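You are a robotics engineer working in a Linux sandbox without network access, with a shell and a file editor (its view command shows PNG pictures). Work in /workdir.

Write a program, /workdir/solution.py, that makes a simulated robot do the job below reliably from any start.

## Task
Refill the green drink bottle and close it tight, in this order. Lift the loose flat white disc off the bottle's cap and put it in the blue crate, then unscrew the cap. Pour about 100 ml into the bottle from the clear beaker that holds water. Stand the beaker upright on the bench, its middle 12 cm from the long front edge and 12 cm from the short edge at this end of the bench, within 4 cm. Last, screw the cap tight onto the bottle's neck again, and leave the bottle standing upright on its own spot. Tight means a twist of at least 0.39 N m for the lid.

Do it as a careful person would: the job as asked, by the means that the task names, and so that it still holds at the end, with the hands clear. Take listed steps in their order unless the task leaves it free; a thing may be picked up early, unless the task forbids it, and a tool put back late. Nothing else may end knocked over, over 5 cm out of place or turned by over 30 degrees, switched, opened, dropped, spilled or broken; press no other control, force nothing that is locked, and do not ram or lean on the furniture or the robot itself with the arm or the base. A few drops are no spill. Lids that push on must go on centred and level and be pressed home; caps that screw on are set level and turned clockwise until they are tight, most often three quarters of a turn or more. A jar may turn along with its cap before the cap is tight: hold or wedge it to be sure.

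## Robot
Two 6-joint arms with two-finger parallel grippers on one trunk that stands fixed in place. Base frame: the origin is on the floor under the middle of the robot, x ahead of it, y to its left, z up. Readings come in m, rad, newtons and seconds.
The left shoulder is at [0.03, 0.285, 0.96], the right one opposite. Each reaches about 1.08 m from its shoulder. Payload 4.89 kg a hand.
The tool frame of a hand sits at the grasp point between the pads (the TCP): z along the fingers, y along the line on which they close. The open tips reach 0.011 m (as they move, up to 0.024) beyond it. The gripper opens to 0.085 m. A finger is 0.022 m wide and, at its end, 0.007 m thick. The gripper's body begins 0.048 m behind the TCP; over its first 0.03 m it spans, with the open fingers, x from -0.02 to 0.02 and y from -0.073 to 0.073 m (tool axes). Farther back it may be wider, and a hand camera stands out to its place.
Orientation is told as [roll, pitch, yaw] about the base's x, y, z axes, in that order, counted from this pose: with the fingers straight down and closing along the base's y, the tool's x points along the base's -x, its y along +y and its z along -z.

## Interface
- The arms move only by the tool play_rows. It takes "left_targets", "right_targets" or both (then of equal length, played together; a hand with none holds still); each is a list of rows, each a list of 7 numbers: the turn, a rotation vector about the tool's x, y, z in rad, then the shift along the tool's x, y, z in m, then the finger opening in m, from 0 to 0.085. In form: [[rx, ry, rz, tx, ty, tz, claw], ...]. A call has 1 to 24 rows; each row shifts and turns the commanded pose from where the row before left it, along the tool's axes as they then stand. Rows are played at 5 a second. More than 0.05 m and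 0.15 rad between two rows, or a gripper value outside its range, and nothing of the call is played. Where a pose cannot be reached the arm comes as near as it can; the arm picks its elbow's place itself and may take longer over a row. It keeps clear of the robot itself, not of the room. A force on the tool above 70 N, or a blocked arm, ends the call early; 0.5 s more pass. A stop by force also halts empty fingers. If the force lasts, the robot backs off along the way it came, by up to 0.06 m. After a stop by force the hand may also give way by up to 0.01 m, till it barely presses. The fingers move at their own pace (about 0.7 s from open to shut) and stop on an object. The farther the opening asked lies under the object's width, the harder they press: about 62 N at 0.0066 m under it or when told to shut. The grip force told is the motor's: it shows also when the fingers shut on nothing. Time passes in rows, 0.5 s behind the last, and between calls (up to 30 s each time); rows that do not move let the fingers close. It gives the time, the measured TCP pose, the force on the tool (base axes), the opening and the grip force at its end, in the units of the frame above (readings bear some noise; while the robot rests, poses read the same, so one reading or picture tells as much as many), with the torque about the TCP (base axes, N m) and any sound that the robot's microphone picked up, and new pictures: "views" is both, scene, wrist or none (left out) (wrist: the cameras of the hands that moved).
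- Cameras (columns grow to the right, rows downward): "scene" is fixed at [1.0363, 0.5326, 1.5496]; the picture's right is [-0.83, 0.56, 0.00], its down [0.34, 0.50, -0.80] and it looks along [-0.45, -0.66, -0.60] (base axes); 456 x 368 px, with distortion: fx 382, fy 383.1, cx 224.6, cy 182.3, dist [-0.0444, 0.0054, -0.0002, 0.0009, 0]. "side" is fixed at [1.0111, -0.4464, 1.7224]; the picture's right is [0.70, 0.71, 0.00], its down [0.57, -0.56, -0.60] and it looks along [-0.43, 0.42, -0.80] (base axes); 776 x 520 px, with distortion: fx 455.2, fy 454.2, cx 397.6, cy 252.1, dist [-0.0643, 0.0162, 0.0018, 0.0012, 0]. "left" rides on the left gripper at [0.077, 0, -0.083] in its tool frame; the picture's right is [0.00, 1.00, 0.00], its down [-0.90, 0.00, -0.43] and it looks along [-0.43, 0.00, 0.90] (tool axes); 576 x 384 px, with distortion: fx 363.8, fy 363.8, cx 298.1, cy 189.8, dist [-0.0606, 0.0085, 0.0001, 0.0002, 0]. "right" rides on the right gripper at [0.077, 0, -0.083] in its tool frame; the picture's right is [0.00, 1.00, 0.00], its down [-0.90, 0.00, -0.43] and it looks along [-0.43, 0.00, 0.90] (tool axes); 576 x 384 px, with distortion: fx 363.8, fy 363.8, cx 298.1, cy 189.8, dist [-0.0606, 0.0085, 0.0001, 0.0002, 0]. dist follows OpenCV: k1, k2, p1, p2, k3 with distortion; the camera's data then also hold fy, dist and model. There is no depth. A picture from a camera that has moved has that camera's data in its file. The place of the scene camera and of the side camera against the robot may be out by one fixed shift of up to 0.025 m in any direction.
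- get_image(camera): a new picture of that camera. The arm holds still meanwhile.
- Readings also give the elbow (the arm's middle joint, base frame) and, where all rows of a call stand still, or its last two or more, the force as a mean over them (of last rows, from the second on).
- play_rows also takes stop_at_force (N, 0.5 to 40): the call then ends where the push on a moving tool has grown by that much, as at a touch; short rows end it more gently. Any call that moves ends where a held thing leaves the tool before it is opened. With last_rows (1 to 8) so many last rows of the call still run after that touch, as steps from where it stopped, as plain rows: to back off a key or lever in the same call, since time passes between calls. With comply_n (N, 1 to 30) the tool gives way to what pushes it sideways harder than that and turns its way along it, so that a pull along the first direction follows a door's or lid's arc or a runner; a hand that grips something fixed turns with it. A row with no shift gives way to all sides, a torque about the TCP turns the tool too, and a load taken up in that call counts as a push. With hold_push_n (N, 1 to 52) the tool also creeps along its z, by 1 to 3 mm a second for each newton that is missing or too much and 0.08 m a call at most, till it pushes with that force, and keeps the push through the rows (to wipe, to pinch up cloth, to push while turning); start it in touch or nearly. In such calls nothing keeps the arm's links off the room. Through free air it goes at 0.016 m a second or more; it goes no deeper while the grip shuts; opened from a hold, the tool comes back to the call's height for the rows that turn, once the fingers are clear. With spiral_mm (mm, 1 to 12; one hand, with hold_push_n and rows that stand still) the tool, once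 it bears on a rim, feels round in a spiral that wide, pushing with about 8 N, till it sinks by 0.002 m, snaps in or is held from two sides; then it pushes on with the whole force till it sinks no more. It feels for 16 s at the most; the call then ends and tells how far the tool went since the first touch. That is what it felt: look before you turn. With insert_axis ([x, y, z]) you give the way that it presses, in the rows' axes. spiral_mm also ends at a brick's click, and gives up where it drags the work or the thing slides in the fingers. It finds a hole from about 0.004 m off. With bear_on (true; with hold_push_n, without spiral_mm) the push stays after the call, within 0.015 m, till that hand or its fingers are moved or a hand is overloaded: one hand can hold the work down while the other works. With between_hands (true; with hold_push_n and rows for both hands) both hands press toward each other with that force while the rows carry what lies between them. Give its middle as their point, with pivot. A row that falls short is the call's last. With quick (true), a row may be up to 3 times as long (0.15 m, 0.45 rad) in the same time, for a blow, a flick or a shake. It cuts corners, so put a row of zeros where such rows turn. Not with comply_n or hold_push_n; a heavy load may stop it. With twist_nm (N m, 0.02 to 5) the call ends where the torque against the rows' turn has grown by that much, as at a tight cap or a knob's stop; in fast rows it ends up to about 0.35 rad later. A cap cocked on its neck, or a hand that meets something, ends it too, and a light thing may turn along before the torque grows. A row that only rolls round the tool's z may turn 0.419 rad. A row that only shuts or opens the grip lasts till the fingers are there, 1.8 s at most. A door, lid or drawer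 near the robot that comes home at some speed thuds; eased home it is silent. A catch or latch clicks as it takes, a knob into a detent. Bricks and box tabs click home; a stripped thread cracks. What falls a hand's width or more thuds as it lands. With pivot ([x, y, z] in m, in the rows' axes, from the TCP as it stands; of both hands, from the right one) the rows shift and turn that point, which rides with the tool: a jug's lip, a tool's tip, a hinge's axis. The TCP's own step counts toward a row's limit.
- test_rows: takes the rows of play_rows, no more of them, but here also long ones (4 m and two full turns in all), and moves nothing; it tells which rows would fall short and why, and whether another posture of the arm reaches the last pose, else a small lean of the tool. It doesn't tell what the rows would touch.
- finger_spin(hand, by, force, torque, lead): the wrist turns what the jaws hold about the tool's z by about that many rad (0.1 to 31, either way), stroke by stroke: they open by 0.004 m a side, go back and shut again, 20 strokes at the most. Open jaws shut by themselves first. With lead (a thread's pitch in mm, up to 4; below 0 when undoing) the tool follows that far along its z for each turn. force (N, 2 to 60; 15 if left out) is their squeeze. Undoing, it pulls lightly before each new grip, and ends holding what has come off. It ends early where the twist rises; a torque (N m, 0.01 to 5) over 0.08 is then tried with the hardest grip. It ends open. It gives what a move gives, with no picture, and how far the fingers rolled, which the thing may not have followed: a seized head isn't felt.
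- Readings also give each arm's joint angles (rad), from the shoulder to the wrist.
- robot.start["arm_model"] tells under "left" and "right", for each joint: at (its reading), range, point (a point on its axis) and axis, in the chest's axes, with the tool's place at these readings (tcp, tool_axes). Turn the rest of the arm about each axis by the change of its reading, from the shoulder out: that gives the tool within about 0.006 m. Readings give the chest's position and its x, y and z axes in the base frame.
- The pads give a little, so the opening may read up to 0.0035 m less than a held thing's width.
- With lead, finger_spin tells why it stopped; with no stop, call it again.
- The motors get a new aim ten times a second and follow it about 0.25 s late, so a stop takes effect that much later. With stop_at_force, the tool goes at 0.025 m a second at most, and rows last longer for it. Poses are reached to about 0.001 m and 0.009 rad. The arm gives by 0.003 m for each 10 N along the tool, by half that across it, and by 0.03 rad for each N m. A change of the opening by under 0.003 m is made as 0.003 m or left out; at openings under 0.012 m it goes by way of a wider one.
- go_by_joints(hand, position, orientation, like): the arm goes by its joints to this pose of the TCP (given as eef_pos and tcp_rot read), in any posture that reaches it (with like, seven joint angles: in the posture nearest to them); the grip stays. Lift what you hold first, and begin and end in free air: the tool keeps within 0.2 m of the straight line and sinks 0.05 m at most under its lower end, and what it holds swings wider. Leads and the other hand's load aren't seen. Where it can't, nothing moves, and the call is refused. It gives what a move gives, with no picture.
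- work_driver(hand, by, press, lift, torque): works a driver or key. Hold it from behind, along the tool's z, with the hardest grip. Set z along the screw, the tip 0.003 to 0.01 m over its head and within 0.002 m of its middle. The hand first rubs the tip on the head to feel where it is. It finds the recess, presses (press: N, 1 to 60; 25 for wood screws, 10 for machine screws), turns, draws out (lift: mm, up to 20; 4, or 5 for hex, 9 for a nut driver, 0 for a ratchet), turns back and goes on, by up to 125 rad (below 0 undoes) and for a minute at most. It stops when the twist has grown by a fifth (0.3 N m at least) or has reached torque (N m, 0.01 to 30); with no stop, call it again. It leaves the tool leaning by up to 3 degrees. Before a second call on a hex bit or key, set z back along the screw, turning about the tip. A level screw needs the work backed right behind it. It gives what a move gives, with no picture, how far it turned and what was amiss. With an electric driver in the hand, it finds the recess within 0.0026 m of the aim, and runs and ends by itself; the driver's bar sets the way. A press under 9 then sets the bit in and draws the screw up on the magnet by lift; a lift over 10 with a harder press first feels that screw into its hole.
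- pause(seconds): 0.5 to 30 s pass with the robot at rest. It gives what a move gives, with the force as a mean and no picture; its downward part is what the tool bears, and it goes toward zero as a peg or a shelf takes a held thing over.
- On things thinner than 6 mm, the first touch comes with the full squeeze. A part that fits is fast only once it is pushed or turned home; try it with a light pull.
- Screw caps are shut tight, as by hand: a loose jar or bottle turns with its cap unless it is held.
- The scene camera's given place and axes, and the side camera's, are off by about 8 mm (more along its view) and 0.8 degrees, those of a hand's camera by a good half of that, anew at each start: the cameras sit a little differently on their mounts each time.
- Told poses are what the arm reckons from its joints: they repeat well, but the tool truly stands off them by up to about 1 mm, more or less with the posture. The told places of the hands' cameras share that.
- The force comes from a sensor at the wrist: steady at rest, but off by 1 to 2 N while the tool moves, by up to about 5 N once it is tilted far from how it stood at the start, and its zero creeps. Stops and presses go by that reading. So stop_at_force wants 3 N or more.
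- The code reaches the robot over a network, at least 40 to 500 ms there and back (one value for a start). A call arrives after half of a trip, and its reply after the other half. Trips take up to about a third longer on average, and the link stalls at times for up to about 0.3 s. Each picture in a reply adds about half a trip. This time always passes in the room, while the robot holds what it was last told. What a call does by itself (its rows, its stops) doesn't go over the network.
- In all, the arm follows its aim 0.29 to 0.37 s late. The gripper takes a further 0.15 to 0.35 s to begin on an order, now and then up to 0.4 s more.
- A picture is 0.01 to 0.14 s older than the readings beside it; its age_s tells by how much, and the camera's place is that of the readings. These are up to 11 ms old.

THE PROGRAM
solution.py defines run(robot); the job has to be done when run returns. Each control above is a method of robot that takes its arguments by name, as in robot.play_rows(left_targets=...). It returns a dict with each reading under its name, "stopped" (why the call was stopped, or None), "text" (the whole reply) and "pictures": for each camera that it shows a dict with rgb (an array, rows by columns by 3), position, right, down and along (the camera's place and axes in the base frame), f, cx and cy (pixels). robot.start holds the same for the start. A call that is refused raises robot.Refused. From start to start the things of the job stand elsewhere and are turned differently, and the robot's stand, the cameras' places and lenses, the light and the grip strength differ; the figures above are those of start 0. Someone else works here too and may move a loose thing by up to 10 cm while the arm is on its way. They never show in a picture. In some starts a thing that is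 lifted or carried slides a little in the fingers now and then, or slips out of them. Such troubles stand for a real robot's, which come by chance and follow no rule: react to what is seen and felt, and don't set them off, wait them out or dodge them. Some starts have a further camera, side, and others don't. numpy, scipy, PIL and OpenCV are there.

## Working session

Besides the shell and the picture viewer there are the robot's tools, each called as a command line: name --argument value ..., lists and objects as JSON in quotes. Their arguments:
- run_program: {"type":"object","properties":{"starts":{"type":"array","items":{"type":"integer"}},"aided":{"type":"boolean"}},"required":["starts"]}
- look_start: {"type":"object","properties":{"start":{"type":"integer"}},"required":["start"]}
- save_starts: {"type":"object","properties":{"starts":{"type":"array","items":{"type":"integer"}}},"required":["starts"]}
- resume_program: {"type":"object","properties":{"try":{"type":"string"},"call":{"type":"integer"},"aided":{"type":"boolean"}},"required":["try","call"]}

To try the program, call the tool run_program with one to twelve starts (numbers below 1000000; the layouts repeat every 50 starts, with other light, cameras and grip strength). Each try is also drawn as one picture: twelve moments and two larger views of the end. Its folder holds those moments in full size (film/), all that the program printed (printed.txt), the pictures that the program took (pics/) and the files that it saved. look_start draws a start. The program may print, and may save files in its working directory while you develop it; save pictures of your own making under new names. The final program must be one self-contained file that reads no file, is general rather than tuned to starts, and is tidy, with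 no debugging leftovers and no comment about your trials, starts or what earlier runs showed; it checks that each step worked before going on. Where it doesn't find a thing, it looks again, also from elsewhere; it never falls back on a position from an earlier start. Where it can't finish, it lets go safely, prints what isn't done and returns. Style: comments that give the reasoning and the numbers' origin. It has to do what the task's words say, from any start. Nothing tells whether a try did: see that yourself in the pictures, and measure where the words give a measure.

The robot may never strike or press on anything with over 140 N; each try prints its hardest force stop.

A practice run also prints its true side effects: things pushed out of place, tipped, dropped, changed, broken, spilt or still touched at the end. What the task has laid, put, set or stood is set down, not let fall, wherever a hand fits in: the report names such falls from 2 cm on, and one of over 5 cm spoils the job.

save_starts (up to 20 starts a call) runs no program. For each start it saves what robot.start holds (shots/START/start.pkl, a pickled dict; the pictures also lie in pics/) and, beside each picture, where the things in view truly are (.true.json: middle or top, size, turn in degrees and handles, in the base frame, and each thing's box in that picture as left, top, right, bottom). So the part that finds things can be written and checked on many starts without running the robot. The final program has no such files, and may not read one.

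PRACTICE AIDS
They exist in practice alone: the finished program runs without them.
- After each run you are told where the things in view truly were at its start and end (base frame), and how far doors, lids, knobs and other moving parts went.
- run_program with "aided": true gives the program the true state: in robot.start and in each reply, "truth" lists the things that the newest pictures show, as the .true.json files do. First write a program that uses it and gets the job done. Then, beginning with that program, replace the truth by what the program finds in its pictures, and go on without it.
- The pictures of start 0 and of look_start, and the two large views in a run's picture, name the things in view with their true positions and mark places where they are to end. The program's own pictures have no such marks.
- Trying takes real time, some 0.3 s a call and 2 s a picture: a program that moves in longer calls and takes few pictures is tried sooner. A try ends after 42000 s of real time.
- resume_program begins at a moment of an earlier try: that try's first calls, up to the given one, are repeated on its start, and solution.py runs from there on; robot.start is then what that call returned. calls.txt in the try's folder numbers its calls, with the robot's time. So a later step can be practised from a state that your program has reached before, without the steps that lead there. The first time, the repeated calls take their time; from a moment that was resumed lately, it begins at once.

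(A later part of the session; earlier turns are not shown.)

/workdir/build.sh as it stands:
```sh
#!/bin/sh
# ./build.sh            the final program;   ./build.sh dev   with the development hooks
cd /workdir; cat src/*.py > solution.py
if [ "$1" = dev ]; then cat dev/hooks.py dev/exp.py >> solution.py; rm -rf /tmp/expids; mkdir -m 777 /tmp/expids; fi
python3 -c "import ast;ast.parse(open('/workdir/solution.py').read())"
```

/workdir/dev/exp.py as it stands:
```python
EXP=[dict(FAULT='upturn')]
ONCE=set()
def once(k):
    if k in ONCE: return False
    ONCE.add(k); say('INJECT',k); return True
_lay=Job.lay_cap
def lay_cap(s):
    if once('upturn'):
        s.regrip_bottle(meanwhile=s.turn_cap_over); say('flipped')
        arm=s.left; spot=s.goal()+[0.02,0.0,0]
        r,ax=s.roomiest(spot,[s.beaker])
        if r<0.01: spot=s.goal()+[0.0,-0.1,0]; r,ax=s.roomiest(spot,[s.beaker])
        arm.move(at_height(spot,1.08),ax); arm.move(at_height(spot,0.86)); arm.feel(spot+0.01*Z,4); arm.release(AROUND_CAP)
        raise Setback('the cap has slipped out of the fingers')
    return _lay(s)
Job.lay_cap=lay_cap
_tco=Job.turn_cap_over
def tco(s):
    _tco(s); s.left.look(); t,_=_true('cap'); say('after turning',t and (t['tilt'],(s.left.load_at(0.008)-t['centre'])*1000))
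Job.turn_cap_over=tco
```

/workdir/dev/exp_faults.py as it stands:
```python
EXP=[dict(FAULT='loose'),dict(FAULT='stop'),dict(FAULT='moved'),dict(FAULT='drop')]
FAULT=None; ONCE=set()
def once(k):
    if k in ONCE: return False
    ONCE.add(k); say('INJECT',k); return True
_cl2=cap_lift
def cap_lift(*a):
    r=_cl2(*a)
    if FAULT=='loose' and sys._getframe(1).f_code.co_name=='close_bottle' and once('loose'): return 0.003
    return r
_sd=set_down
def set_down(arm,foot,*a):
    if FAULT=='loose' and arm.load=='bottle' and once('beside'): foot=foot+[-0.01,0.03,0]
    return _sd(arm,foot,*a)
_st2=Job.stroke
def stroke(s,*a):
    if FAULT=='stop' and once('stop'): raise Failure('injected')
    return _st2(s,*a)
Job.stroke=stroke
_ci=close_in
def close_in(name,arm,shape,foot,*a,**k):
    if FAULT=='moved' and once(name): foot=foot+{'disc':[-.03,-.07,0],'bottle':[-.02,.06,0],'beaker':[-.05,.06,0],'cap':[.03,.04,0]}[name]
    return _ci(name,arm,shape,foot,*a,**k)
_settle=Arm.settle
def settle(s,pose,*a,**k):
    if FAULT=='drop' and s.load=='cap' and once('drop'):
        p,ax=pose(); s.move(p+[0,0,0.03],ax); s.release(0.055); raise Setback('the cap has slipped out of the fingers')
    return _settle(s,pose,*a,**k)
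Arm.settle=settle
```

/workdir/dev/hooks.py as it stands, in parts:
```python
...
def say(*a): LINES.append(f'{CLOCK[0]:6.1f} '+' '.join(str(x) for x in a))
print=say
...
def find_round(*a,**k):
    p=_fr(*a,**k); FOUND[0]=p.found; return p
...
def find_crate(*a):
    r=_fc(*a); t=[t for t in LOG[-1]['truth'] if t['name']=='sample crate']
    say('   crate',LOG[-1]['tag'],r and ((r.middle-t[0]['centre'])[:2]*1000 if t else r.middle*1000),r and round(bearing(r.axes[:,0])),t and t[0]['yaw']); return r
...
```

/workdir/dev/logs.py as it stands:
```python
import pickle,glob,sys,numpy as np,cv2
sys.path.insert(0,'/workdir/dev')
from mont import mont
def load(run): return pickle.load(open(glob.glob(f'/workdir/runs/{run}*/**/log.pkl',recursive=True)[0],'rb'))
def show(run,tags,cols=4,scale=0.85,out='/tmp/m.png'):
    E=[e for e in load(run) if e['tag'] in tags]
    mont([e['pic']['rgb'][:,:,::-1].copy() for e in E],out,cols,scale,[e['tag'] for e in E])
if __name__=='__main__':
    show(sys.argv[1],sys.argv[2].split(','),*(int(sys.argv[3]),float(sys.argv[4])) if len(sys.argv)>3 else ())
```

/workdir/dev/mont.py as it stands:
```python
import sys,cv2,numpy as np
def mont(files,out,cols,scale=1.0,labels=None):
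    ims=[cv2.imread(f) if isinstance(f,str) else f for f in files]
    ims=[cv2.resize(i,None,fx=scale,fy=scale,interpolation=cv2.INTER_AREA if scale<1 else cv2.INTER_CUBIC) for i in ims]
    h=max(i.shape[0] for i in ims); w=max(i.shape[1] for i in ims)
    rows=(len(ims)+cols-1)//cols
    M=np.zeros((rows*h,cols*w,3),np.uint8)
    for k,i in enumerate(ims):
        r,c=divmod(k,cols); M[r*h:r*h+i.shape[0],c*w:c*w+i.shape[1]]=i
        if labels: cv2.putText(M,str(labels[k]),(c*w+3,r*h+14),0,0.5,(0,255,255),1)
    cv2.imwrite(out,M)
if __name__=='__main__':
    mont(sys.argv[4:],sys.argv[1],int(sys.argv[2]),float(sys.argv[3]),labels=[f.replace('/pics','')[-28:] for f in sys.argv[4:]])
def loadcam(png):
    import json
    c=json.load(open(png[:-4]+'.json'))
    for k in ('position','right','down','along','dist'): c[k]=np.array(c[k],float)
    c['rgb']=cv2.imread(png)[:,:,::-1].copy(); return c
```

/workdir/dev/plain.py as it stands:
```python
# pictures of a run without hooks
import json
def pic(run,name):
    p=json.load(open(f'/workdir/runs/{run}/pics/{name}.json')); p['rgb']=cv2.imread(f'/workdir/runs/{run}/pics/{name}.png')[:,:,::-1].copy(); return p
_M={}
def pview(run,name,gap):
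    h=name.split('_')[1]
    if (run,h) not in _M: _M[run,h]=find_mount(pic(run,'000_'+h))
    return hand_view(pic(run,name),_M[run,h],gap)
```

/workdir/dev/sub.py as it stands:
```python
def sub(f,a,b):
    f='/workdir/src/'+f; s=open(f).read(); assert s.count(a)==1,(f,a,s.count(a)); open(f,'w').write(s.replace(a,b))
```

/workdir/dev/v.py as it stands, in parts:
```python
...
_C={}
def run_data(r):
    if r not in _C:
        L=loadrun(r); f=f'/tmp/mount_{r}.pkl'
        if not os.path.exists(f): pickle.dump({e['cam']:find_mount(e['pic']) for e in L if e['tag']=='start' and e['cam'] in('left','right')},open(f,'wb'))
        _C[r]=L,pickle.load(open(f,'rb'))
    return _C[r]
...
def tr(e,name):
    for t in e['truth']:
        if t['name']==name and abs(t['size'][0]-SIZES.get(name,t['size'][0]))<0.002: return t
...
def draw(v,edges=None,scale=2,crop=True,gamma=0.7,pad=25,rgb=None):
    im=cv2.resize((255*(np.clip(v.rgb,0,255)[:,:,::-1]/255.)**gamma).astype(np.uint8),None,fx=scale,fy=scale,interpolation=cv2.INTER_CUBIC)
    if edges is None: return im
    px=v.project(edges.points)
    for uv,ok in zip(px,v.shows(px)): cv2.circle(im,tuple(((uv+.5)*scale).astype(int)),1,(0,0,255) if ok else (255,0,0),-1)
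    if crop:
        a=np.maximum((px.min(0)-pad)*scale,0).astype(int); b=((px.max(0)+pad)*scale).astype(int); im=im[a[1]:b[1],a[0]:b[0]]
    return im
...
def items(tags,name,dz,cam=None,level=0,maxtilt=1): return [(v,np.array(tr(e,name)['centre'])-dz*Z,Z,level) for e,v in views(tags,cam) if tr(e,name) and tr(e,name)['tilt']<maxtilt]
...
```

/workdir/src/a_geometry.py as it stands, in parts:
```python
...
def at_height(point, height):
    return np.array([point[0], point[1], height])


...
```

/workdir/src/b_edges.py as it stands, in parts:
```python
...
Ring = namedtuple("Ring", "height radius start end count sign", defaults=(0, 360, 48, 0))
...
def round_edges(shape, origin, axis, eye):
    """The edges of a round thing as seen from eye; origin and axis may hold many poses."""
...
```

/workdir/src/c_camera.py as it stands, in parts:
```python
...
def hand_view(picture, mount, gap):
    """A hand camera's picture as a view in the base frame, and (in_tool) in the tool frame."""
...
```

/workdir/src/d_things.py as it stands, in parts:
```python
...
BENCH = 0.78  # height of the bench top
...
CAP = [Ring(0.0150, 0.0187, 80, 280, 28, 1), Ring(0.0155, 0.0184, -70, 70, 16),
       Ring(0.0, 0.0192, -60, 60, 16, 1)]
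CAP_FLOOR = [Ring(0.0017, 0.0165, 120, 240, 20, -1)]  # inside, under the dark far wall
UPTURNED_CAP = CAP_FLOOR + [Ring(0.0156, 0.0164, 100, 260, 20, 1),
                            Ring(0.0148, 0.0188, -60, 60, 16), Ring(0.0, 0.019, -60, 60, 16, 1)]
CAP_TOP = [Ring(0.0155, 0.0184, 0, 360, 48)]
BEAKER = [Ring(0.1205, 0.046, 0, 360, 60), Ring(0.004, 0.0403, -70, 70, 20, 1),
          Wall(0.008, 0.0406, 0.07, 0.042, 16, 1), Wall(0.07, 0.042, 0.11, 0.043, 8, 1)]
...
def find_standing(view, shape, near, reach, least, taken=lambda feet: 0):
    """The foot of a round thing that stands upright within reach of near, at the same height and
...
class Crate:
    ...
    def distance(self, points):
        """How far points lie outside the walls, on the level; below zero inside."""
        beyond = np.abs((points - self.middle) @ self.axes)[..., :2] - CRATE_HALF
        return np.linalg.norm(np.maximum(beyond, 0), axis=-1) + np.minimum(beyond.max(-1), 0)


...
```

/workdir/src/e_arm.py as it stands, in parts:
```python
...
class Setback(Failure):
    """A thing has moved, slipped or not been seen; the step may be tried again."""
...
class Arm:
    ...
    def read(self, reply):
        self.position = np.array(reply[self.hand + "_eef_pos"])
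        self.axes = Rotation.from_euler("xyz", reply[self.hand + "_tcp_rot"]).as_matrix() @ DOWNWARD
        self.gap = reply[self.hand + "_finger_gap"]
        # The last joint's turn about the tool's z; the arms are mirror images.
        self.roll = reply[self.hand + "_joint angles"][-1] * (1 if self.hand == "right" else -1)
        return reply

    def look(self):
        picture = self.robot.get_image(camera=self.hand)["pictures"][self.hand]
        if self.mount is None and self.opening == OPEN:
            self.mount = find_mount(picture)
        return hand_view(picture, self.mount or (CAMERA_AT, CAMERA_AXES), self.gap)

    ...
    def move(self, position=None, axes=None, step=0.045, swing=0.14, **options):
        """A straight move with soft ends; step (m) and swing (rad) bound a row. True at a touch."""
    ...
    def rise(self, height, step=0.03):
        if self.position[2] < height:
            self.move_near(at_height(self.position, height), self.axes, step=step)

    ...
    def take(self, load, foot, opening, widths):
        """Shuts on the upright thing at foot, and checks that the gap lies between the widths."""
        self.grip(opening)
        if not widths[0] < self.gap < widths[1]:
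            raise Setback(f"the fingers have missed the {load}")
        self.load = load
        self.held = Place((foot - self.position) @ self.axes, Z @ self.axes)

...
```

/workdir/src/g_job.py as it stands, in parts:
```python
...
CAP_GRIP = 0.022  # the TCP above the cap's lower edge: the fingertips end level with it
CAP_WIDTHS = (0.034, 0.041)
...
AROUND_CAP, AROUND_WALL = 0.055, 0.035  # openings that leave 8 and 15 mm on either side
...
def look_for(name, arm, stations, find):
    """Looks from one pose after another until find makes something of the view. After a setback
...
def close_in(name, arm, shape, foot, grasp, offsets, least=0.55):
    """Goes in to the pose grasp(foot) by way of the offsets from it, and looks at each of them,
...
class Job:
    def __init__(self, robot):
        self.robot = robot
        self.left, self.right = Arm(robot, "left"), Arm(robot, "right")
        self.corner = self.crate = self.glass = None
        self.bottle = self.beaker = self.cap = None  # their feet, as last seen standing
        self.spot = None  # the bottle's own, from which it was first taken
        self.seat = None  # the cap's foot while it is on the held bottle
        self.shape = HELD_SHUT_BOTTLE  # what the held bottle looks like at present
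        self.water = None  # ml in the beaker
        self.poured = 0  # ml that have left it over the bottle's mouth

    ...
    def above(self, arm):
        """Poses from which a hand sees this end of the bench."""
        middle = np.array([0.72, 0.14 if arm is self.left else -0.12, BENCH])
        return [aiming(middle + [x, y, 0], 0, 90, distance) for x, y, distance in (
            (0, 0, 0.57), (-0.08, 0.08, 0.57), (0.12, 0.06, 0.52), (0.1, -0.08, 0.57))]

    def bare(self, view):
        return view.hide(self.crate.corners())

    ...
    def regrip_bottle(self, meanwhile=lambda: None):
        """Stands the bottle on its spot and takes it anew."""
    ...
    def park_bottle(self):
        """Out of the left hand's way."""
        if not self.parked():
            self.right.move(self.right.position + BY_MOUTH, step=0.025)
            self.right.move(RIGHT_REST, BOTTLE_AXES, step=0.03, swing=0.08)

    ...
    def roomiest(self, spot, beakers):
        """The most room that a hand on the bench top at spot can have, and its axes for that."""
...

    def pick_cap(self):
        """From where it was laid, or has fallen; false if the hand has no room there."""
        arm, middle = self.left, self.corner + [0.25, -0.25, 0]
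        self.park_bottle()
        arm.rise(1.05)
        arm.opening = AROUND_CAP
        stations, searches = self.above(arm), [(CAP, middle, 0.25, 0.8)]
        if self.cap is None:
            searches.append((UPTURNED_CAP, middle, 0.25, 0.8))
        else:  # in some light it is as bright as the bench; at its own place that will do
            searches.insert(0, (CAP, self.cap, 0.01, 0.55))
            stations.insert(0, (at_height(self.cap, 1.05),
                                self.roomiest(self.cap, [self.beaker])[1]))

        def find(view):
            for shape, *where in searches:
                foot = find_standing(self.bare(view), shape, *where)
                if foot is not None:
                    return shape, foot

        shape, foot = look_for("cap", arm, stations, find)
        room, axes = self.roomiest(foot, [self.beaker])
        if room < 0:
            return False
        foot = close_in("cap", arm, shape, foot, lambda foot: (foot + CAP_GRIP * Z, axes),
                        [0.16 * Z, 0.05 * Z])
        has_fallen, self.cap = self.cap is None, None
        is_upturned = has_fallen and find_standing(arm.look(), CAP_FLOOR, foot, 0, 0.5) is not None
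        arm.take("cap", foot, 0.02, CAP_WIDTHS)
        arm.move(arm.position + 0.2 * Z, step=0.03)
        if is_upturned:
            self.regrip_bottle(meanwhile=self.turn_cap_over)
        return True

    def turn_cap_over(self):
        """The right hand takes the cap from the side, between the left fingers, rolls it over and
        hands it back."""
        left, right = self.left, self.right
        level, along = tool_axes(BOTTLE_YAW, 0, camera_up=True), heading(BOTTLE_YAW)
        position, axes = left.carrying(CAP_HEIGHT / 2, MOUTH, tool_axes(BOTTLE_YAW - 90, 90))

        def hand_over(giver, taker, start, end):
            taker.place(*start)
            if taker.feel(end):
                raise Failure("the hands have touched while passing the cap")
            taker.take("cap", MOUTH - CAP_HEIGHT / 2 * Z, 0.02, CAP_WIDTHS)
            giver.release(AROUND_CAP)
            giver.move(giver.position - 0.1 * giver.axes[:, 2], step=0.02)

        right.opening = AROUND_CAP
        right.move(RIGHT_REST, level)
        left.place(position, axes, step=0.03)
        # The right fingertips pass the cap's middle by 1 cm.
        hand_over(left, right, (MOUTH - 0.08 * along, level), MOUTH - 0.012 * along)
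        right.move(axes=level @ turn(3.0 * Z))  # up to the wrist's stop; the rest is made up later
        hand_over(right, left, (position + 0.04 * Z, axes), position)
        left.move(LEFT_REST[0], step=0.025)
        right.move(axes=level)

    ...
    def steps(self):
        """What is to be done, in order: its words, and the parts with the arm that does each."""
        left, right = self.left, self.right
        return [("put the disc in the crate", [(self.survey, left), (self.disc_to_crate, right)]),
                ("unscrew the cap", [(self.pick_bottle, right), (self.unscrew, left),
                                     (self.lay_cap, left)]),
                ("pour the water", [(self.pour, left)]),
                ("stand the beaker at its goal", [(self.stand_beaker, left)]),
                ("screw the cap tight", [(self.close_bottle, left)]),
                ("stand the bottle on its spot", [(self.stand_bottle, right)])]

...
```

```bash
cd /workdir && awk '$1>236 && $1<400' runs/044_start38/log.txt | cut -c1-190 | head -50; grep ANGLE runs/044*/log.txt | cut -c1-150
```

```text
 236.6     play_rows {'stop_at_force': 4} stopped in row 15 (left hand): the force on the tool changed p [637.6 245.7 805.2] F [0.5, -0.5, 1.5] M 0.01 
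 238.1 Trying again: the cap has slipped out of the fingers.
 247.9    find lay_cap/pick_cap CAP [635.7 247.  780. ] 0.9
 251.0    find lay_cap/pick_cap CAP None 0.47
 251.0 Trying again: the cap isn't where it was seen.
 259.1    find lay_cap/pick_cap CAP [-2.3 -1.3 -0. ] 0.87
 261.8    find lay_cap/pick_cap CAP [-0.3  0.1  0. ] 0.73
 263.9    find lay_cap/pick_cap CAP [0.2 0.3 0.1] 0.77
 268.2    find lay_cap/pick_cap CAP_FLOOR [637.  246.7 780.1] 0.8
 284.1    held lay_cap/pick_cap/regrip_bottle/stand_bottle bottle 0.7 moved [0.  0.8 0.7] [0.2 0.1 0.7] err [-1.3 -0.1 -1.4] tilt 0.7 1
 289.0    lay_cap/pick_cap/regrip_bottle/stand_bottle play_rows {'stop_at_force': 4} stopped in row 7 (right hand): the force on the tool changed p [903.3 -17.  922.6] F [-0.9, -3.7, 4.1] M 
 295.7    find lay_cap/pick_cap/regrip_bottle/stand_bottle BOTTLE [-1.2  1.  -0.5] 0.97
 322.8    ANGLE lay_cap/pick_cap/regrip_bottle/turn_cap_over right 0.003 roll 3.002
 341.7 after turning (8, array([-0.1,  0.4, -0.4]))
 344.5    find lay_cap/pick_cap/regrip_bottle/pick_bottle BOTTLE [-1.8  0.1 -0.5] 0.94
 347.6    find lay_cap/pick_cap/regrip_bottle/pick_bottle BOTTLE [-1.   1.1 -0.6] 0.98
 349.4    find lay_cap/pick_cap/regrip_bottle/pick_bottle BOTTLE [-0.7  1.4 -0.6] 0.91
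 374.5    held lay_cap cap 0.98 moved [-0.8 -0.1 -0.4] [ 6.1 -0.2  0.4] err [0.1 0.1 0.2] tilt 5.8 8
 375.8    held lay_cap cap 1.0 moved [-0.  -0.   0.1] [ 0.3 -0.2  0. ] err [ 0.1 -0.7  0.5] tilt 0.4 2
 380.2    lay_cap play_rows {'stop_at_force': 4} stopped in row 7 (left hand): the force on the tool changed  p [767.8 126.2 803.9] F [-0.9, -0.1, 2.6] M 0.0 
 388.2    find pour/pick_beaker/locate_beaker GLASS [887.2 170.6 780. ] 1.0
 388.2    find pour/pick_beaker/locate_beaker BEAKER [-1.   0.7 -0. ] 0.8
 392.1    find pour/pick_beaker BEAKER [-0.7  0.1 -1.7] 0.8
 394.0    find pour/pick_beaker BEAKER [-0.5  0.3 -1.4] 0.81
runs/044_start38/log.txt: 182.3    ANGLE regrip_bottle/turn_cap_over right 0.008 roll 2.993
runs/044_start38/log.txt: 322.8    ANGLE lay_cap/pick_cap/regrip_bottle/turn_cap_over right 0.003 roll 3.002
runs/044_start43/log.txt: 190.4    ANGLE regrip_bottle/turn_cap_over right 0.001 roll 3.0
```

```bash
cd /workdir && python3 - <<'E'
exec(open('dev/sub.py').read())
sub('g_job.py','''            searches.append((UPTURNED_CAP, middle, 0.25, 0.8))
''','''            searches.insert(0, (UPTURNED_CAP, middle, 0.25, 0.8))
''')
E
cat > /tmp/t.py <<'E'
exec(open('/workdir/dev/v.py').read())
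def sc(v,shape,foot,reach):
    lv=np.mean([p.height for p in shape]); step=4*np.linalg.norm(foot-v.position)/v.focal[0]
    return find_round(v,shape,foot+lv*Z,[reach,reach,0,0,0],[step,step,0,0,0],[1,1,1e-4,1e-4,1e-4],level=lv).found
from collections import defaultdict
S=defaultdict(list)
for d in sorted(glob.glob('/workdir/runs/0[2-4]*/log.pkl')):
    r=d.split('/')[-2]
    try: L,M=run_data(r)
    except Exception: continue
    for e in L:
        if e['cam']!='left' or 'p' not in e or M.get('left') is None: continue
        t=tr(e,'lid')
        if not t or 12<t['tilt']<168: continue
        up=t['tilt']>90; c=np.array(t['centre']); foot=c-0.008*Z
        if 'unscrew' in e['tag'] or abs(e['R'][2,2])<0.98: continue
        dist=np.linalg.norm(e['p']-c)
        if dist<0.03: v=hand_view(e['pic'],M['left'],e['gap']); S['floor',up].append(sc(v,CAP_FLOOR,foot,0))
        elif c[2]<0.8 and ('cap' in e['tag'] or e['tag']==''):
            v=hand_view(e['pic'],M['left'],e['gap']); k='far' if dist>0.22 else 'near'
            S['UP',k,up].append(sc(v,UPTURNED_CAP,foot,.01)); S['CAP',k,up].append(sc(v,CAP,foot,.01))
    _C.clear()
for k,x in sorted(S.items(),key=str): x=np.sort(x); print(k,len(x),x[:4],x[-4:])
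E
python3 /tmp/t.py
```

```text
('CAP', 'far', False) 27 [0.73 0.92 0.93 0.93] [1. 1. 1. 1.]
('CAP', 'far', True) 4 [0.63 0.63 0.68 0.87] [0.63 0.63 0.68 0.87]
('CAP', 'near', False) 51 [0.88 0.88 0.9  0.92] [1. 1. 1. 1.]
('CAP', 'near', True) 9 [0.57 0.65 0.7  0.72] [0.75 0.77 0.77 0.87]
('UP', 'far', False) 27 [0.35 0.35 0.4  0.43] [0.58 0.6  0.61 0.62]
('UP', 'far', True) 4 [0.72 0.75 0.94 1.  ] [0.72 0.75 0.94 1.  ]
('UP', 'near', False) 51 [0.21 0.28 0.28 0.29] [0.58 0.58 0.61 0.61]
('UP', 'near', True) 9 [0.85 0.9  1.   1.  ] [1. 1. 1. 1.]
('floor', False) 122 [0.   0.   0.05 0.05] [0.6  0.6  0.65 0.7 ]
('floor', True) 17 [0.3  0.37 0.4  0.45] [0.75 0.8  0.8  0.9 ]
```

```bash
cd /workdir && python3 - <<'E'
exec(open('dev/sub.py').read())
sub('d_things.py','''CAP_FLOOR = [Ring(0.0017, 0.0165, 120, 240, 20, -1)]  # inside, under the dark far wall
UPTURNED_CAP = CAP_FLOOR + [Ring(0.0156, 0.0164, 100, 260, 20, 1),
                            Ring(0.0148, 0.0188, -60, 60, 16), Ring(0.0, 0.019, -60, 60, 16, 1)]
''','''UPTURNED_CAP = [Ring(0.0017, 0.0165, 120, 240, 20, -1), Ring(0.0156, 0.0164, 100, 260, 20, 1),
                Ring(0.0148, 0.0188, -60, 60, 16), Ring(0.0, 0.019, -60, 60, 16, 1)]
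''')
sub('g_job.py','''        if self.cap is None:
            searches.insert(0, (UPTURNED_CAP, middle, 0.25, 0.8))
''','''        if self.cap is None:  # an upright cap has only 0.6 of an upturned one's edges
            searches.insert(0, (UPTURNED_CAP, middle, 0.25, 0.7))
''')
sub('g_job.py','''        has_fallen, self.cap = self.cap is None, None
        is_upturned = has_fallen and find_standing(arm.look(), CAP_FLOOR, foot, 0, 0.5) is not None
        arm.take("cap", foot, 0.02, CAP_WIDTHS)
        arm.move(arm.position + 0.2 * Z, step=0.03)
        if is_upturned:
''','''        self.cap = None
        arm.take("cap", foot, 0.02, CAP_WIDTHS)
        arm.move(arm.position + 0.2 * Z, step=0.03)
        if shape is UPTURNED_CAP:
''')
sub('g_job.py','''        self.bottle = self.beaker = self.cap = None  # their feet, as last seen standing
''','''        self.bottle = self.beaker = None  # their feet, as last seen standing
        self.cap = None  # its foot, while it lies where it was laid
''')
E
sed -n '/def locate_beaker/,/def goal/p' src/g_job.py; ls runs/038_start403/pics | grep "left.png" | tr '\n' ' '; cat runs/038_start403/printed.txt
```

```text
    def locate_beaker(self):
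        def find(view):
            middle = self.corner + [0.25, -0.25, 0]
            glass = find_standing(self.bare(view), GLASS, middle, 0.25, 0.75)
            self.glass = self.glass if glass is None else glass
            return find_standing(view, BEAKER, middle, 0.25, 0.6,
                                 taken=lambda feet: self.room(feet) < 0.03)

        self.beaker = look_for("beaker", self.left, self.above(self.left), find)

    def goal(self):
000_left.png 006_left.png 008_left.png 068_left.png 099_left.png 101_left.png 111_left.png 115_left.png 117_left.png 123_left.png 133_left.png 136_left.png 138_left.png 140_left.png 143_left.png 146_left.png 151_left.png 157_left.png 166_left.png 180_left.png 181_left.png 184_left.png 191_left.png 195_left.png 197_left.png 200_left.png 214_left.png 217_left.png Trying again: the beaker has slipped out of the fingers.
```

```bash
cd /workdir && cat > /tmp/t.py <<'E'
exec(open('/workdir/dev/v.py').read()); exec(open('/workdir/dev/plain.py').read())
r='038_start403'; ims=[]
crate=None
for n in sorted(glob.glob(f'runs/{r}/pics/*_right.png'))[1:3]:
    crate=crate or find_crate(pview(r,os.path.basename(n)[:-4],.085))
for n in ('133','136','138','140'):
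    v=pview(r,n+'_left',.085); near=np.array([0.72,0.05,BENCH]); lv=np.mean([p.height for p in BEAKER if isinstance(p,Ring)])
    step=4*np.linalg.norm(near+lv*Z-v.position)/v.focal[0]
    p=find_round(v,BEAKER,near+lv*Z,[.27,.27,0,0,0],[step,step,0,0,0],[1,1,1e-4,1e-4,1e-4],level=lv)
    print(n,p.foot,round(p.found,2),crate.distance(p.foot)*1000)
    ims.append(draw(v,round_edges(BEAKER,p.foot,Z,v.position),scale=1,crop=False))
cv2.imwrite('/tmp/a.png',np.vstack([np.hstack(ims[:2]),np.hstack(ims[2:])]))
E
python3 /tmp/t.py
```

```text
133 [0.5  0.06 0.78] 0.46 98.79243534388628
136 [0.89 0.13 0.78] 0.42 217.66801610852463
138 [ 0.95 -0.18  0.78] 0.34 177.01951392159518
140 [0.51 0.05 0.78] 0.62 87.95585645100553
```

View /tmp/a.png

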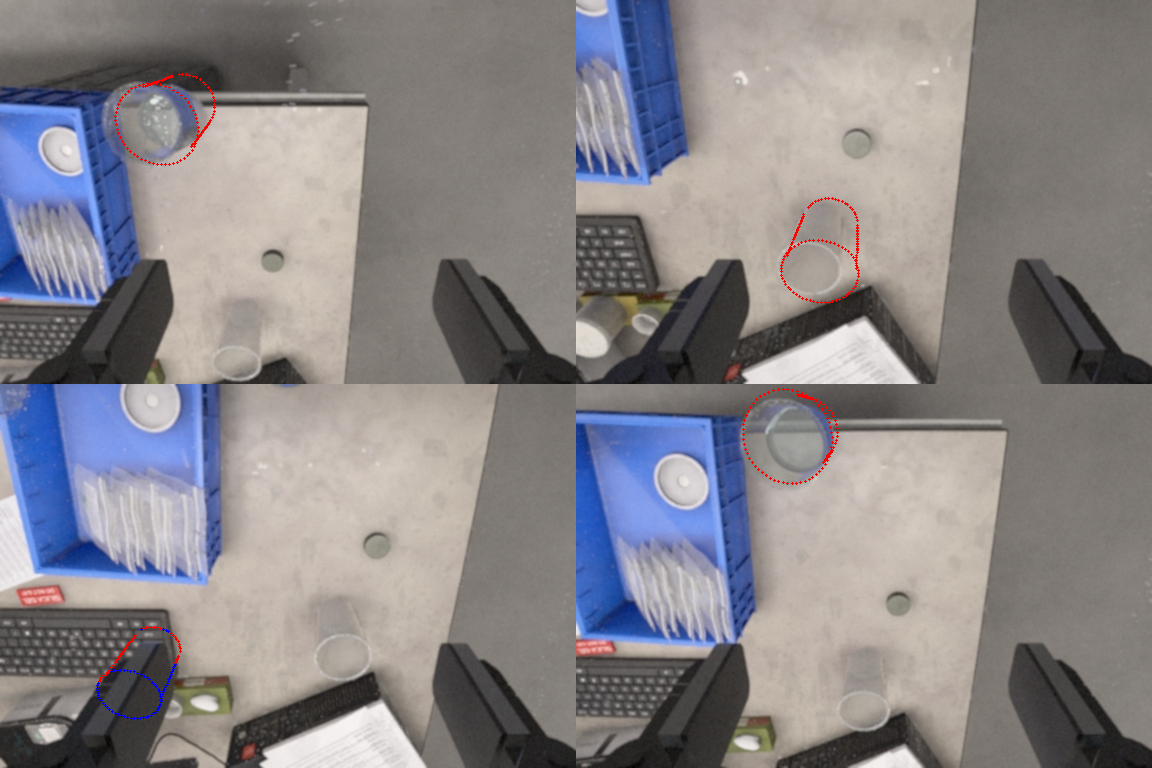

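```bash
cd /workdir && cp dev/exp_faults.py dev/exp.py && cat >> dev/exp.py <<'E'
EXP=[dict(FAULT='upturn'),dict(FAULT='upturn2'),dict(FAULT='drop'),dict(FAULT='moved')]
_lay=Job.lay_cap
def lay_cap(s):
    if FAULT in('upturn','upturn2') and once('upturn'): s.regrip_bottle(meanwhile=s.turn_cap_over); say('flipped')
    _lay(s)
    if FAULT=='upturn2': s.cap=None
Job.lay_cap=lay_cap
_sd2=set_down
def set_down(arm,foot,*a):
    was=arm.load; _sd2(arm,foot,*a)
    if FAULT=='upturn' and was=='cap' and once('lost'): raise Setback('the cap has slipped out of the fingers')
E
cp dev/exp.py dev/exp_faults2.py; rm -rf /tmp/expids; mkdir /tmp/expids; ./build.sh dev
```

```text
(no output)
```

run_program --starts '[43,20,21,24]' --aided true

```text
start 43: the program ran to its end; ended at 236 s after 146 calls; force stops 0; side effects: none; picture: runs/045_start43/film.png
truly, at the start (base frame, m): plastic lid middle [0.86, -0.115, 1.014], turned -90.0 degrees; sample crate middle [0.621, -0.221, 0.83], turned -99.0 degrees; drink bottle middle [0.86, -0.115, 0.892], turned -35.0 degrees; beaker middle [0.597, 0.061, 0.841], turned -7.0 degrees; lab bench middle [0.927, -1.615, 0.39], turned -90.0 degrees
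truly, at the end (base frame, m): plastic lid middle [0.566, -0.183, 0.789], turned -35.0 degrees; sample crate middle [0.621, -0.221, 0.83], turned -99.0 degrees; drink bottle middle [0.861, -0.113, 0.892], turned -40.0 degrees; beaker middle [0.597, 0.061, 0.841], turned -7.0 degrees; lab bench middle [0.927, -1.615, 0.39], turned -90.0 degrees; sample bag middle [0.71, -0.182, 0.848], turned -9.0 degrees; sample bag middle [0.696, -0.224, 0.841], turned -9.0 degrees; sample bag middle [0.711, -0.209, 0.839], turned -9.0 degrees; sample bag middle [0.706, -0.167, 0.845], turned -9.0 degrees; sample bag middle [0.702, -0.263, 0.839], turned -9.0 degrees; sample bag middle [0.698, -0.25, 0.834], turned -9.0 degrees; sample bag middle [0.687, -0.284, 0.834], turned -9.0 degrees; silica gel packet middle [0.804, -0.412, 0.783], turned -84.0 degrees; test order form middle [0.724, -0.46, 0.78], its own corners [[0.693, -0.564, 0.78], [0.812, -0.523, 0.78], [0.754, -0.357, 0.78], [0.636, -0.397, 0.78]], 100% lying open; lid middle [1.002, -0.297, 0.86], turned -90.0 degrees; monitor middle [1.084, -0.376, 1.035], turned -90.0 degrees
   0.0 EXP 2 {'FAULT': 'drop'}
 143.9 INJECT drop
 147.6 Trying again: the cap has slipped out of the fingers.
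 161.2 Trying again: the cap isn't where it was seen.
 173.8 Trying again: the cap isn't where it was seen.
 186.5 Trying again: the cap isn't where it was seen.
 199.4 Stopped: the cap isn't where it was seen.
 199.4 Not done: unscrew the cap; pour the water; stand the beaker at its goal; screw the cap tight; stand the bottle on its spot.

start 20: the program ran to its end; ended at 385 s after 233 calls; force stops 0; side effects: none; picture: runs/045_start20/film.png
truly, at the start (base frame, m): plastic lid middle [0.96, -0.015, 1.014], turned -90.0 degrees; sample crate middle [0.677, -0.118, 0.83], turned -99.0 degrees; drink bottle middle [0.96, -0.015, 0.892], turned -35.0 degrees; beaker middle [0.742, 0.312, 0.841], turned 73.0 degrees; lab bench middle [1.027, -1.515, 0.39], turned -90.0 degrees
truly, at the end (base frame, m): plastic lid middle [0.623, -0.077, 0.789], turned -33.0 degrees; sample crate middle [0.677, -0.118, 0.83], turned -99.0 degrees; drink bottle middle [0.96, -0.014, 0.892], turned -39.0 degrees; beaker middle [0.667, 0.246, 0.841], turned 67.0 degrees; lab bench middle [1.027, -1.515, 0.39], turned -90.0 degrees; lid middle [0.96, -0.014, 1.0], turned -4.0 degrees; sample bag middle [0.754, -0.114, 0.845], turned -9.0 degrees; sample bag middle [0.765, -0.079, 0.848], turned -9.0 degrees; sample bag middle [0.76, -0.151, 0.842], turned -9.0 degrees; sample bag middle [0.768, -0.103, 0.841], turned -9.0 degrees; sample bag middle [0.756, -0.138, 0.837], turned -9.0 degrees; sample bag middle [0.762, -0.064, 0.845], turned -9.0 degrees; sample bag middle [0.744, -0.171, 0.836], turned -9.0 degrees; silica gel packet middle [0.904, -0.312, 0.783], turned -84.0 degrees; test order form middle [0.824, -0.36, 0.78], its own corners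 [[0.793, -0.464, 0.78], [0.912, -0.423, 0.78], [0.854, -0.257, 0.78], [0.736, -0.297, 0.78]], 100% lying open; lid middle [1.102, -0.197, 0.86], turned -90.0 degrees
   0.0 EXP 3 {'FAULT': 'moved'}
  14.0 INJECT disc
  17.9 Trying again: the disc isn't where it was seen.
  73.5 INJECT bottle
  77.0 Trying again: the bottle isn't where it was seen.
 180.4 INJECT beaker
 184.2 Trying again: the beaker isn't where it was seen.
 235.8 STROKE of 100 water 165 onset 67.3
 254.9 POURED 102
 271.4 INJECT cap
 273.3 Trying again: the cap isn't where it was seen.

start 21: the program ran to its end; ended at 541 s after 306 calls; force stops 0; side effects: none; picture: runs/045_start21/film.png
truly, at the start (base frame, m): plastic lid middle [0.96, -0.115, 1.014], turned -90.0 degrees; sample crate middle [0.74, -0.092, 0.83], turned 8.0 degrees; drink bottle middle [0.96, -0.115, 0.892], turned -35.0 degrees; beaker middle [0.749, 0.194, 0.841], turned -159.0 degrees; lab bench middle [1.027, -1.615, 0.39], turned -90.0 degrees
truly, at the end (base frame, m): plastic lid middle [0.774, -0.144, 0.789], turned -106.0 degrees; sample crate middle [0.74, -0.092, 0.83], turned 8.0 degrees; drink bottle middle [0.96, -0.113, 0.892], turned -38.0 degrees; beaker middle [0.668, 0.147, 0.841], turned -158.0 degrees; lab bench middle [1.027, -1.615, 0.39], turned -90.0 degrees; lid middle [0.96, -0.113, 1.0], turned -10.0 degrees; sample bag middle [0.714, -0.02, 0.845], turned 98.0 degrees; sample bag middle [0.771, -0.012, 0.836], turned 98.0 degrees; sample bag middle [0.736, -0.011, 0.837], turned 98.0 degrees; sample bag middle [0.747, -0.003, 0.842], turned 98.0 degrees; sample bag middle [0.677, -0.019, 0.848], turned 98.0 degrees; sample bag middle [0.664, -0.027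, 0.845], turned 98.0 degrees; sample bag middle [0.699, -0.01, 0.841], turned 98.0 degrees; silica gel packet middle [0.904, -0.412, 0.783], turned -84.0 degrees; test order form middle [0.824, -0.46, 0.78], its own corners [[0.793, -0.564, 0.78], [0.912, -0.523, 0.78], [0.854, -0.357, 0.78], [0.736, -0.397, 0.78]], 100% lying open; lid middle [1.102, -0.297, 0.86], turned -90.0 degrees
   0.0 EXP 1 {'FAULT': 'upturn2'}
 131.3 INJECT upturn
 235.8 flipped
 302.0 STROKE of 100 water 163 onset 67.5
 320.6 POURED 94

start 24: the program ran to its end; ended at 673 s after 341 calls; force stops 0; side effects: none; picture: runs/045_start24/film.png
truly, at the start (base frame, m): plastic lid middle [0.86, -0.065, 1.014], turned -90.0 degrees; sample crate middle [0.578, -0.097, 0.83], turned -79.0 degrees; drink bottle middle [0.86, -0.065, 0.892], turned -35.0 degrees; beaker middle [0.67, 0.154, 0.841], turned -172.0 degrees; lab bench middle [0.927, -1.565, 0.39], turned -90.0 degrees; sample bag middle [0.66, -0.123, 0.836], turned 11.0 degrees; sample bag middle [0.667, -0.098, 0.842], turned 11.0 degrees
truly, at the end (base frame, m): plastic lid middle [0.516, -0.079, 0.789], turned -14.0 degrees; sample crate middle [0.578, -0.097, 0.83], turned -79.0 degrees; drink bottle middle [0.859, -0.065, 0.892], turned -40.0 degrees; beaker middle [0.57, 0.197, 0.841], turned -169.0 degrees; lab bench middle [0.927, -1.565, 0.39], turned -90.0 degrees; lid middle [0.859, -0.065, 1.0], turned -11.0 degrees; sample bag middle [0.667, -0.099, 0.842], turned 11.0 degrees; sample bag middle [0.66, -0.123, 0.836], turned 11.0 degrees; sample bag middle [0.659, -0.088, 0.837], turned 11.0 degrees; sample bag middle [0.648, -0.066, 0.845], turned 11.0 degrees; sample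 bag middle [0.657, -0.051, 0.841], turned 11.0 degrees; sample bag middle [0.647, -0.03, 0.848], turned 11.0 degrees; sample bag middle [0.638, -0.017, 0.845], turned 11.0 degrees; silica gel packet middle [0.804, -0.362, 0.783], turned -84.0 degrees; test order form middle [0.724, -0.41, 0.78], its own corners [[0.693, -0.514, 0.78], [0.812, -0.473, 0.78], [0.754, -0.307, 0.78], [0.636, -0.347, 0.78]], 100% lying open; lid middle [1.002, -0.247, 0.86], turned -90.0 degrees
   0.0 EXP 0 {'FAULT': 'upturn'}
 157.7 INJECT upturn
 272.6 flipped
 291.2 INJECT lost
 291.2 Trying again: the cap has slipped out of the fingers.
 510.6 STROKE of 100 water 225 onset 61.8
 532.7 POURED 95
```

```bash
cd /workdir && awk '$1>140 && $1<202' runs/045_start43/log.txt | cut -c1-150 | head -40; cat > /tmp/t.py <<'E'
exec(open('/workdir/dev/v.py').read())
r='045_start43'; L,M=run_data(r); ims=[]
for e in L:
    if 'pick_cap' in e['tag'] and len(ims)<4:
        v=hand_view(e['pic'],M['left'],e['gap']); t=tr(e,'lid'); print(e['clock'],e['p'],t and (t['centre'],t['tilt']))
        ims.append(draw(v,None,scale=1))
cv2.imwrite('/tmp/a.png',np.vstack([np.hstack(ims[:2]),np.hstack(ims[2:])]))
E
python3 /tmp/t.py
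```

```text
 143.9 INJECT drop
 147.6 Trying again: the cap has slipped out of the fingers.
 157.5    find lay_cap/pick_cap UPTURNED_CAP [728.  166.1 780. ] 0.74
 161.2    find lay_cap/pick_cap UPTURNED_CAP None 0.46
 161.2 Trying again: the cap isn't where it was seen.
 170.6    find lay_cap/pick_cap UPTURNED_CAP [728.9 165.4 780. ] 0.72
 173.8    find lay_cap/pick_cap UPTURNED_CAP None 0.39
 173.8 Trying again: the cap isn't where it was seen.
 183.2    find lay_cap/pick_cap UPTURNED_CAP [728.4 167.1 780. ] 0.79
 186.5    find lay_cap/pick_cap UPTURNED_CAP None 0.43
 186.5 Trying again: the cap isn't where it was seen.
 196.1    find lay_cap/pick_cap UPTURNED_CAP [728.3 166.4 780. ] 0.72
 199.4    find lay_cap/pick_cap UPTURNED_CAP None 0.43
 199.4 Stopped: the cap isn't where it was seen.
 199.4 Not done: unscrew the cap; pour the water; stand the beaker at its goal; screw the cap tight; stand the bottle on its spot.
157.5 [0.47 0.22 1.21] None
161.2 [0.73 0.17 0.96] ([0.728, 0.165, 0.788], 0)
170.6 [0.69 0.2  1.17] ([0.728, 0.165, 0.788], 0)
173.8 [0.73 0.17 0.96] ([0.728, 0.165, 0.788], 0)
```

View /tmp/a.png

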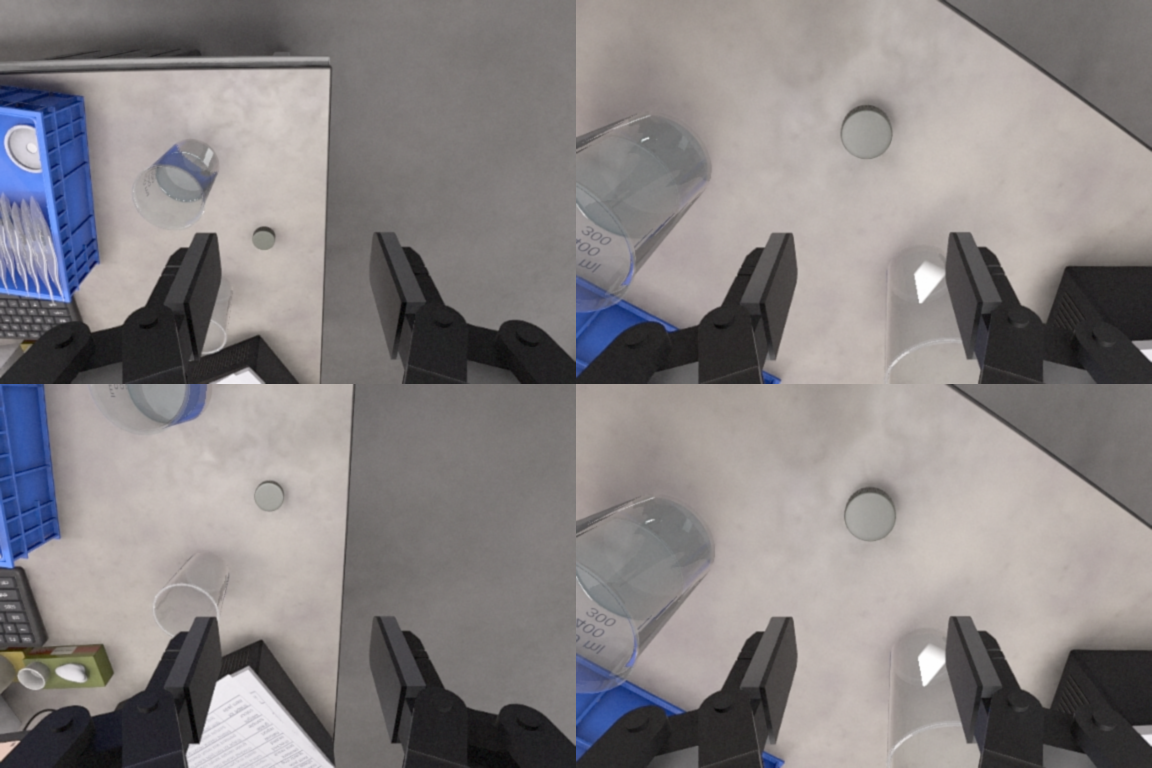

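```bash
cd /workdir && python3 - <<'E'
exec(open('dev/sub.py').read())
s=open('src/g_job.py').read(); a=s.index('    def pick_cap'); b=s.index('    def turn_cap_over')
s=s[:a]+'''    def locate_cap(self):
        """Its foot, where it was laid or has fallen."""
        arm, middle = self.left, self.corner + [0.25, -0.25, 0]
        stations = self.above(arm)
        searches = [(CAP, middle, 0.25, 0.8), (UPTURNED_CAP, middle, 0.25, 0.7)]
        if self.cap is not None:  # in some light it is as bright as the bench and shows less
            searches.insert(0, (CAP, self.cap, 0.01, 0.55))
            stations.insert(0, (at_height(self.cap, 1.05),
                                self.roomiest(self.cap, [self.beaker])[1]))

        def find(view):
            feet = (find_standing(self.bare(view), *search) for search in searches)
            return next((foot for foot in feet if foot is not None), None)

        return look_for("cap", arm, stations, find)

    def pick_cap(self):
        """False if the hand has no room where the cap lies."""
        arm, shape = self.left, CAP
        self.park_bottle()
        arm.rise(1.05)
        arm.opening = AROUND_CAP
        foot = self.locate_cap()
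        room, axes = self.roomiest(foot, [self.beaker])
        if room < 0:
            return False
        if self.cap is None:  # it has fallen; only from near by does its inner wall show
            arm.move(foot + 0.18 * Z, axes, step=0.035)
            if find_standing(arm.look(), UPTURNED_CAP, foot, 0.02, 0.75) is not None:
                shape = UPTURNED_CAP
        foot = close_in("cap", arm, shape, foot, lambda foot: (foot + CAP_GRIP * Z, axes),
                        [0.16 * Z, 0.05 * Z])
        self.cap = None
        arm.take("cap", foot, 0.02, CAP_WIDTHS)
        arm.move(arm.position + 0.2 * Z, step=0.03)
        if shape is UPTURNED_CAP:
            self.regrip_bottle(meanwhile=self.turn_cap_over)
        return True

'''+s[b:]
open('src/g_job.py','w').write(s)
sub('g_job.py','''                ("unscrew the cap", [(self.pick_bottle, right), (self.unscrew, left),
                                     (self.lay_cap, left)]),
''','''                ("unscrew the cap", [(self.pick_bottle, right), (self.unscrew, left)]),
                ("lay the cap aside", [(self.lay_cap, left)]),
''')
E
awk 'length>100{print FILENAME": "FNR}' src/*.py
sed -i "s/^EXP=\[dict(FAULT='upturn'),dict(FAULT='upturn2'),dict(FAULT='drop'),dict(FAULT='moved')\]/EXP=[dict(FAULT='drop'),dict(FAULT='upturn'),dict(FAULT='drop'),dict(FAULT='upturn2')]/" dev/exp.py; rm -rf /tmp/expids; mkdir /tmp/expids; ./build.sh dev
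```

```text
(no output)
```

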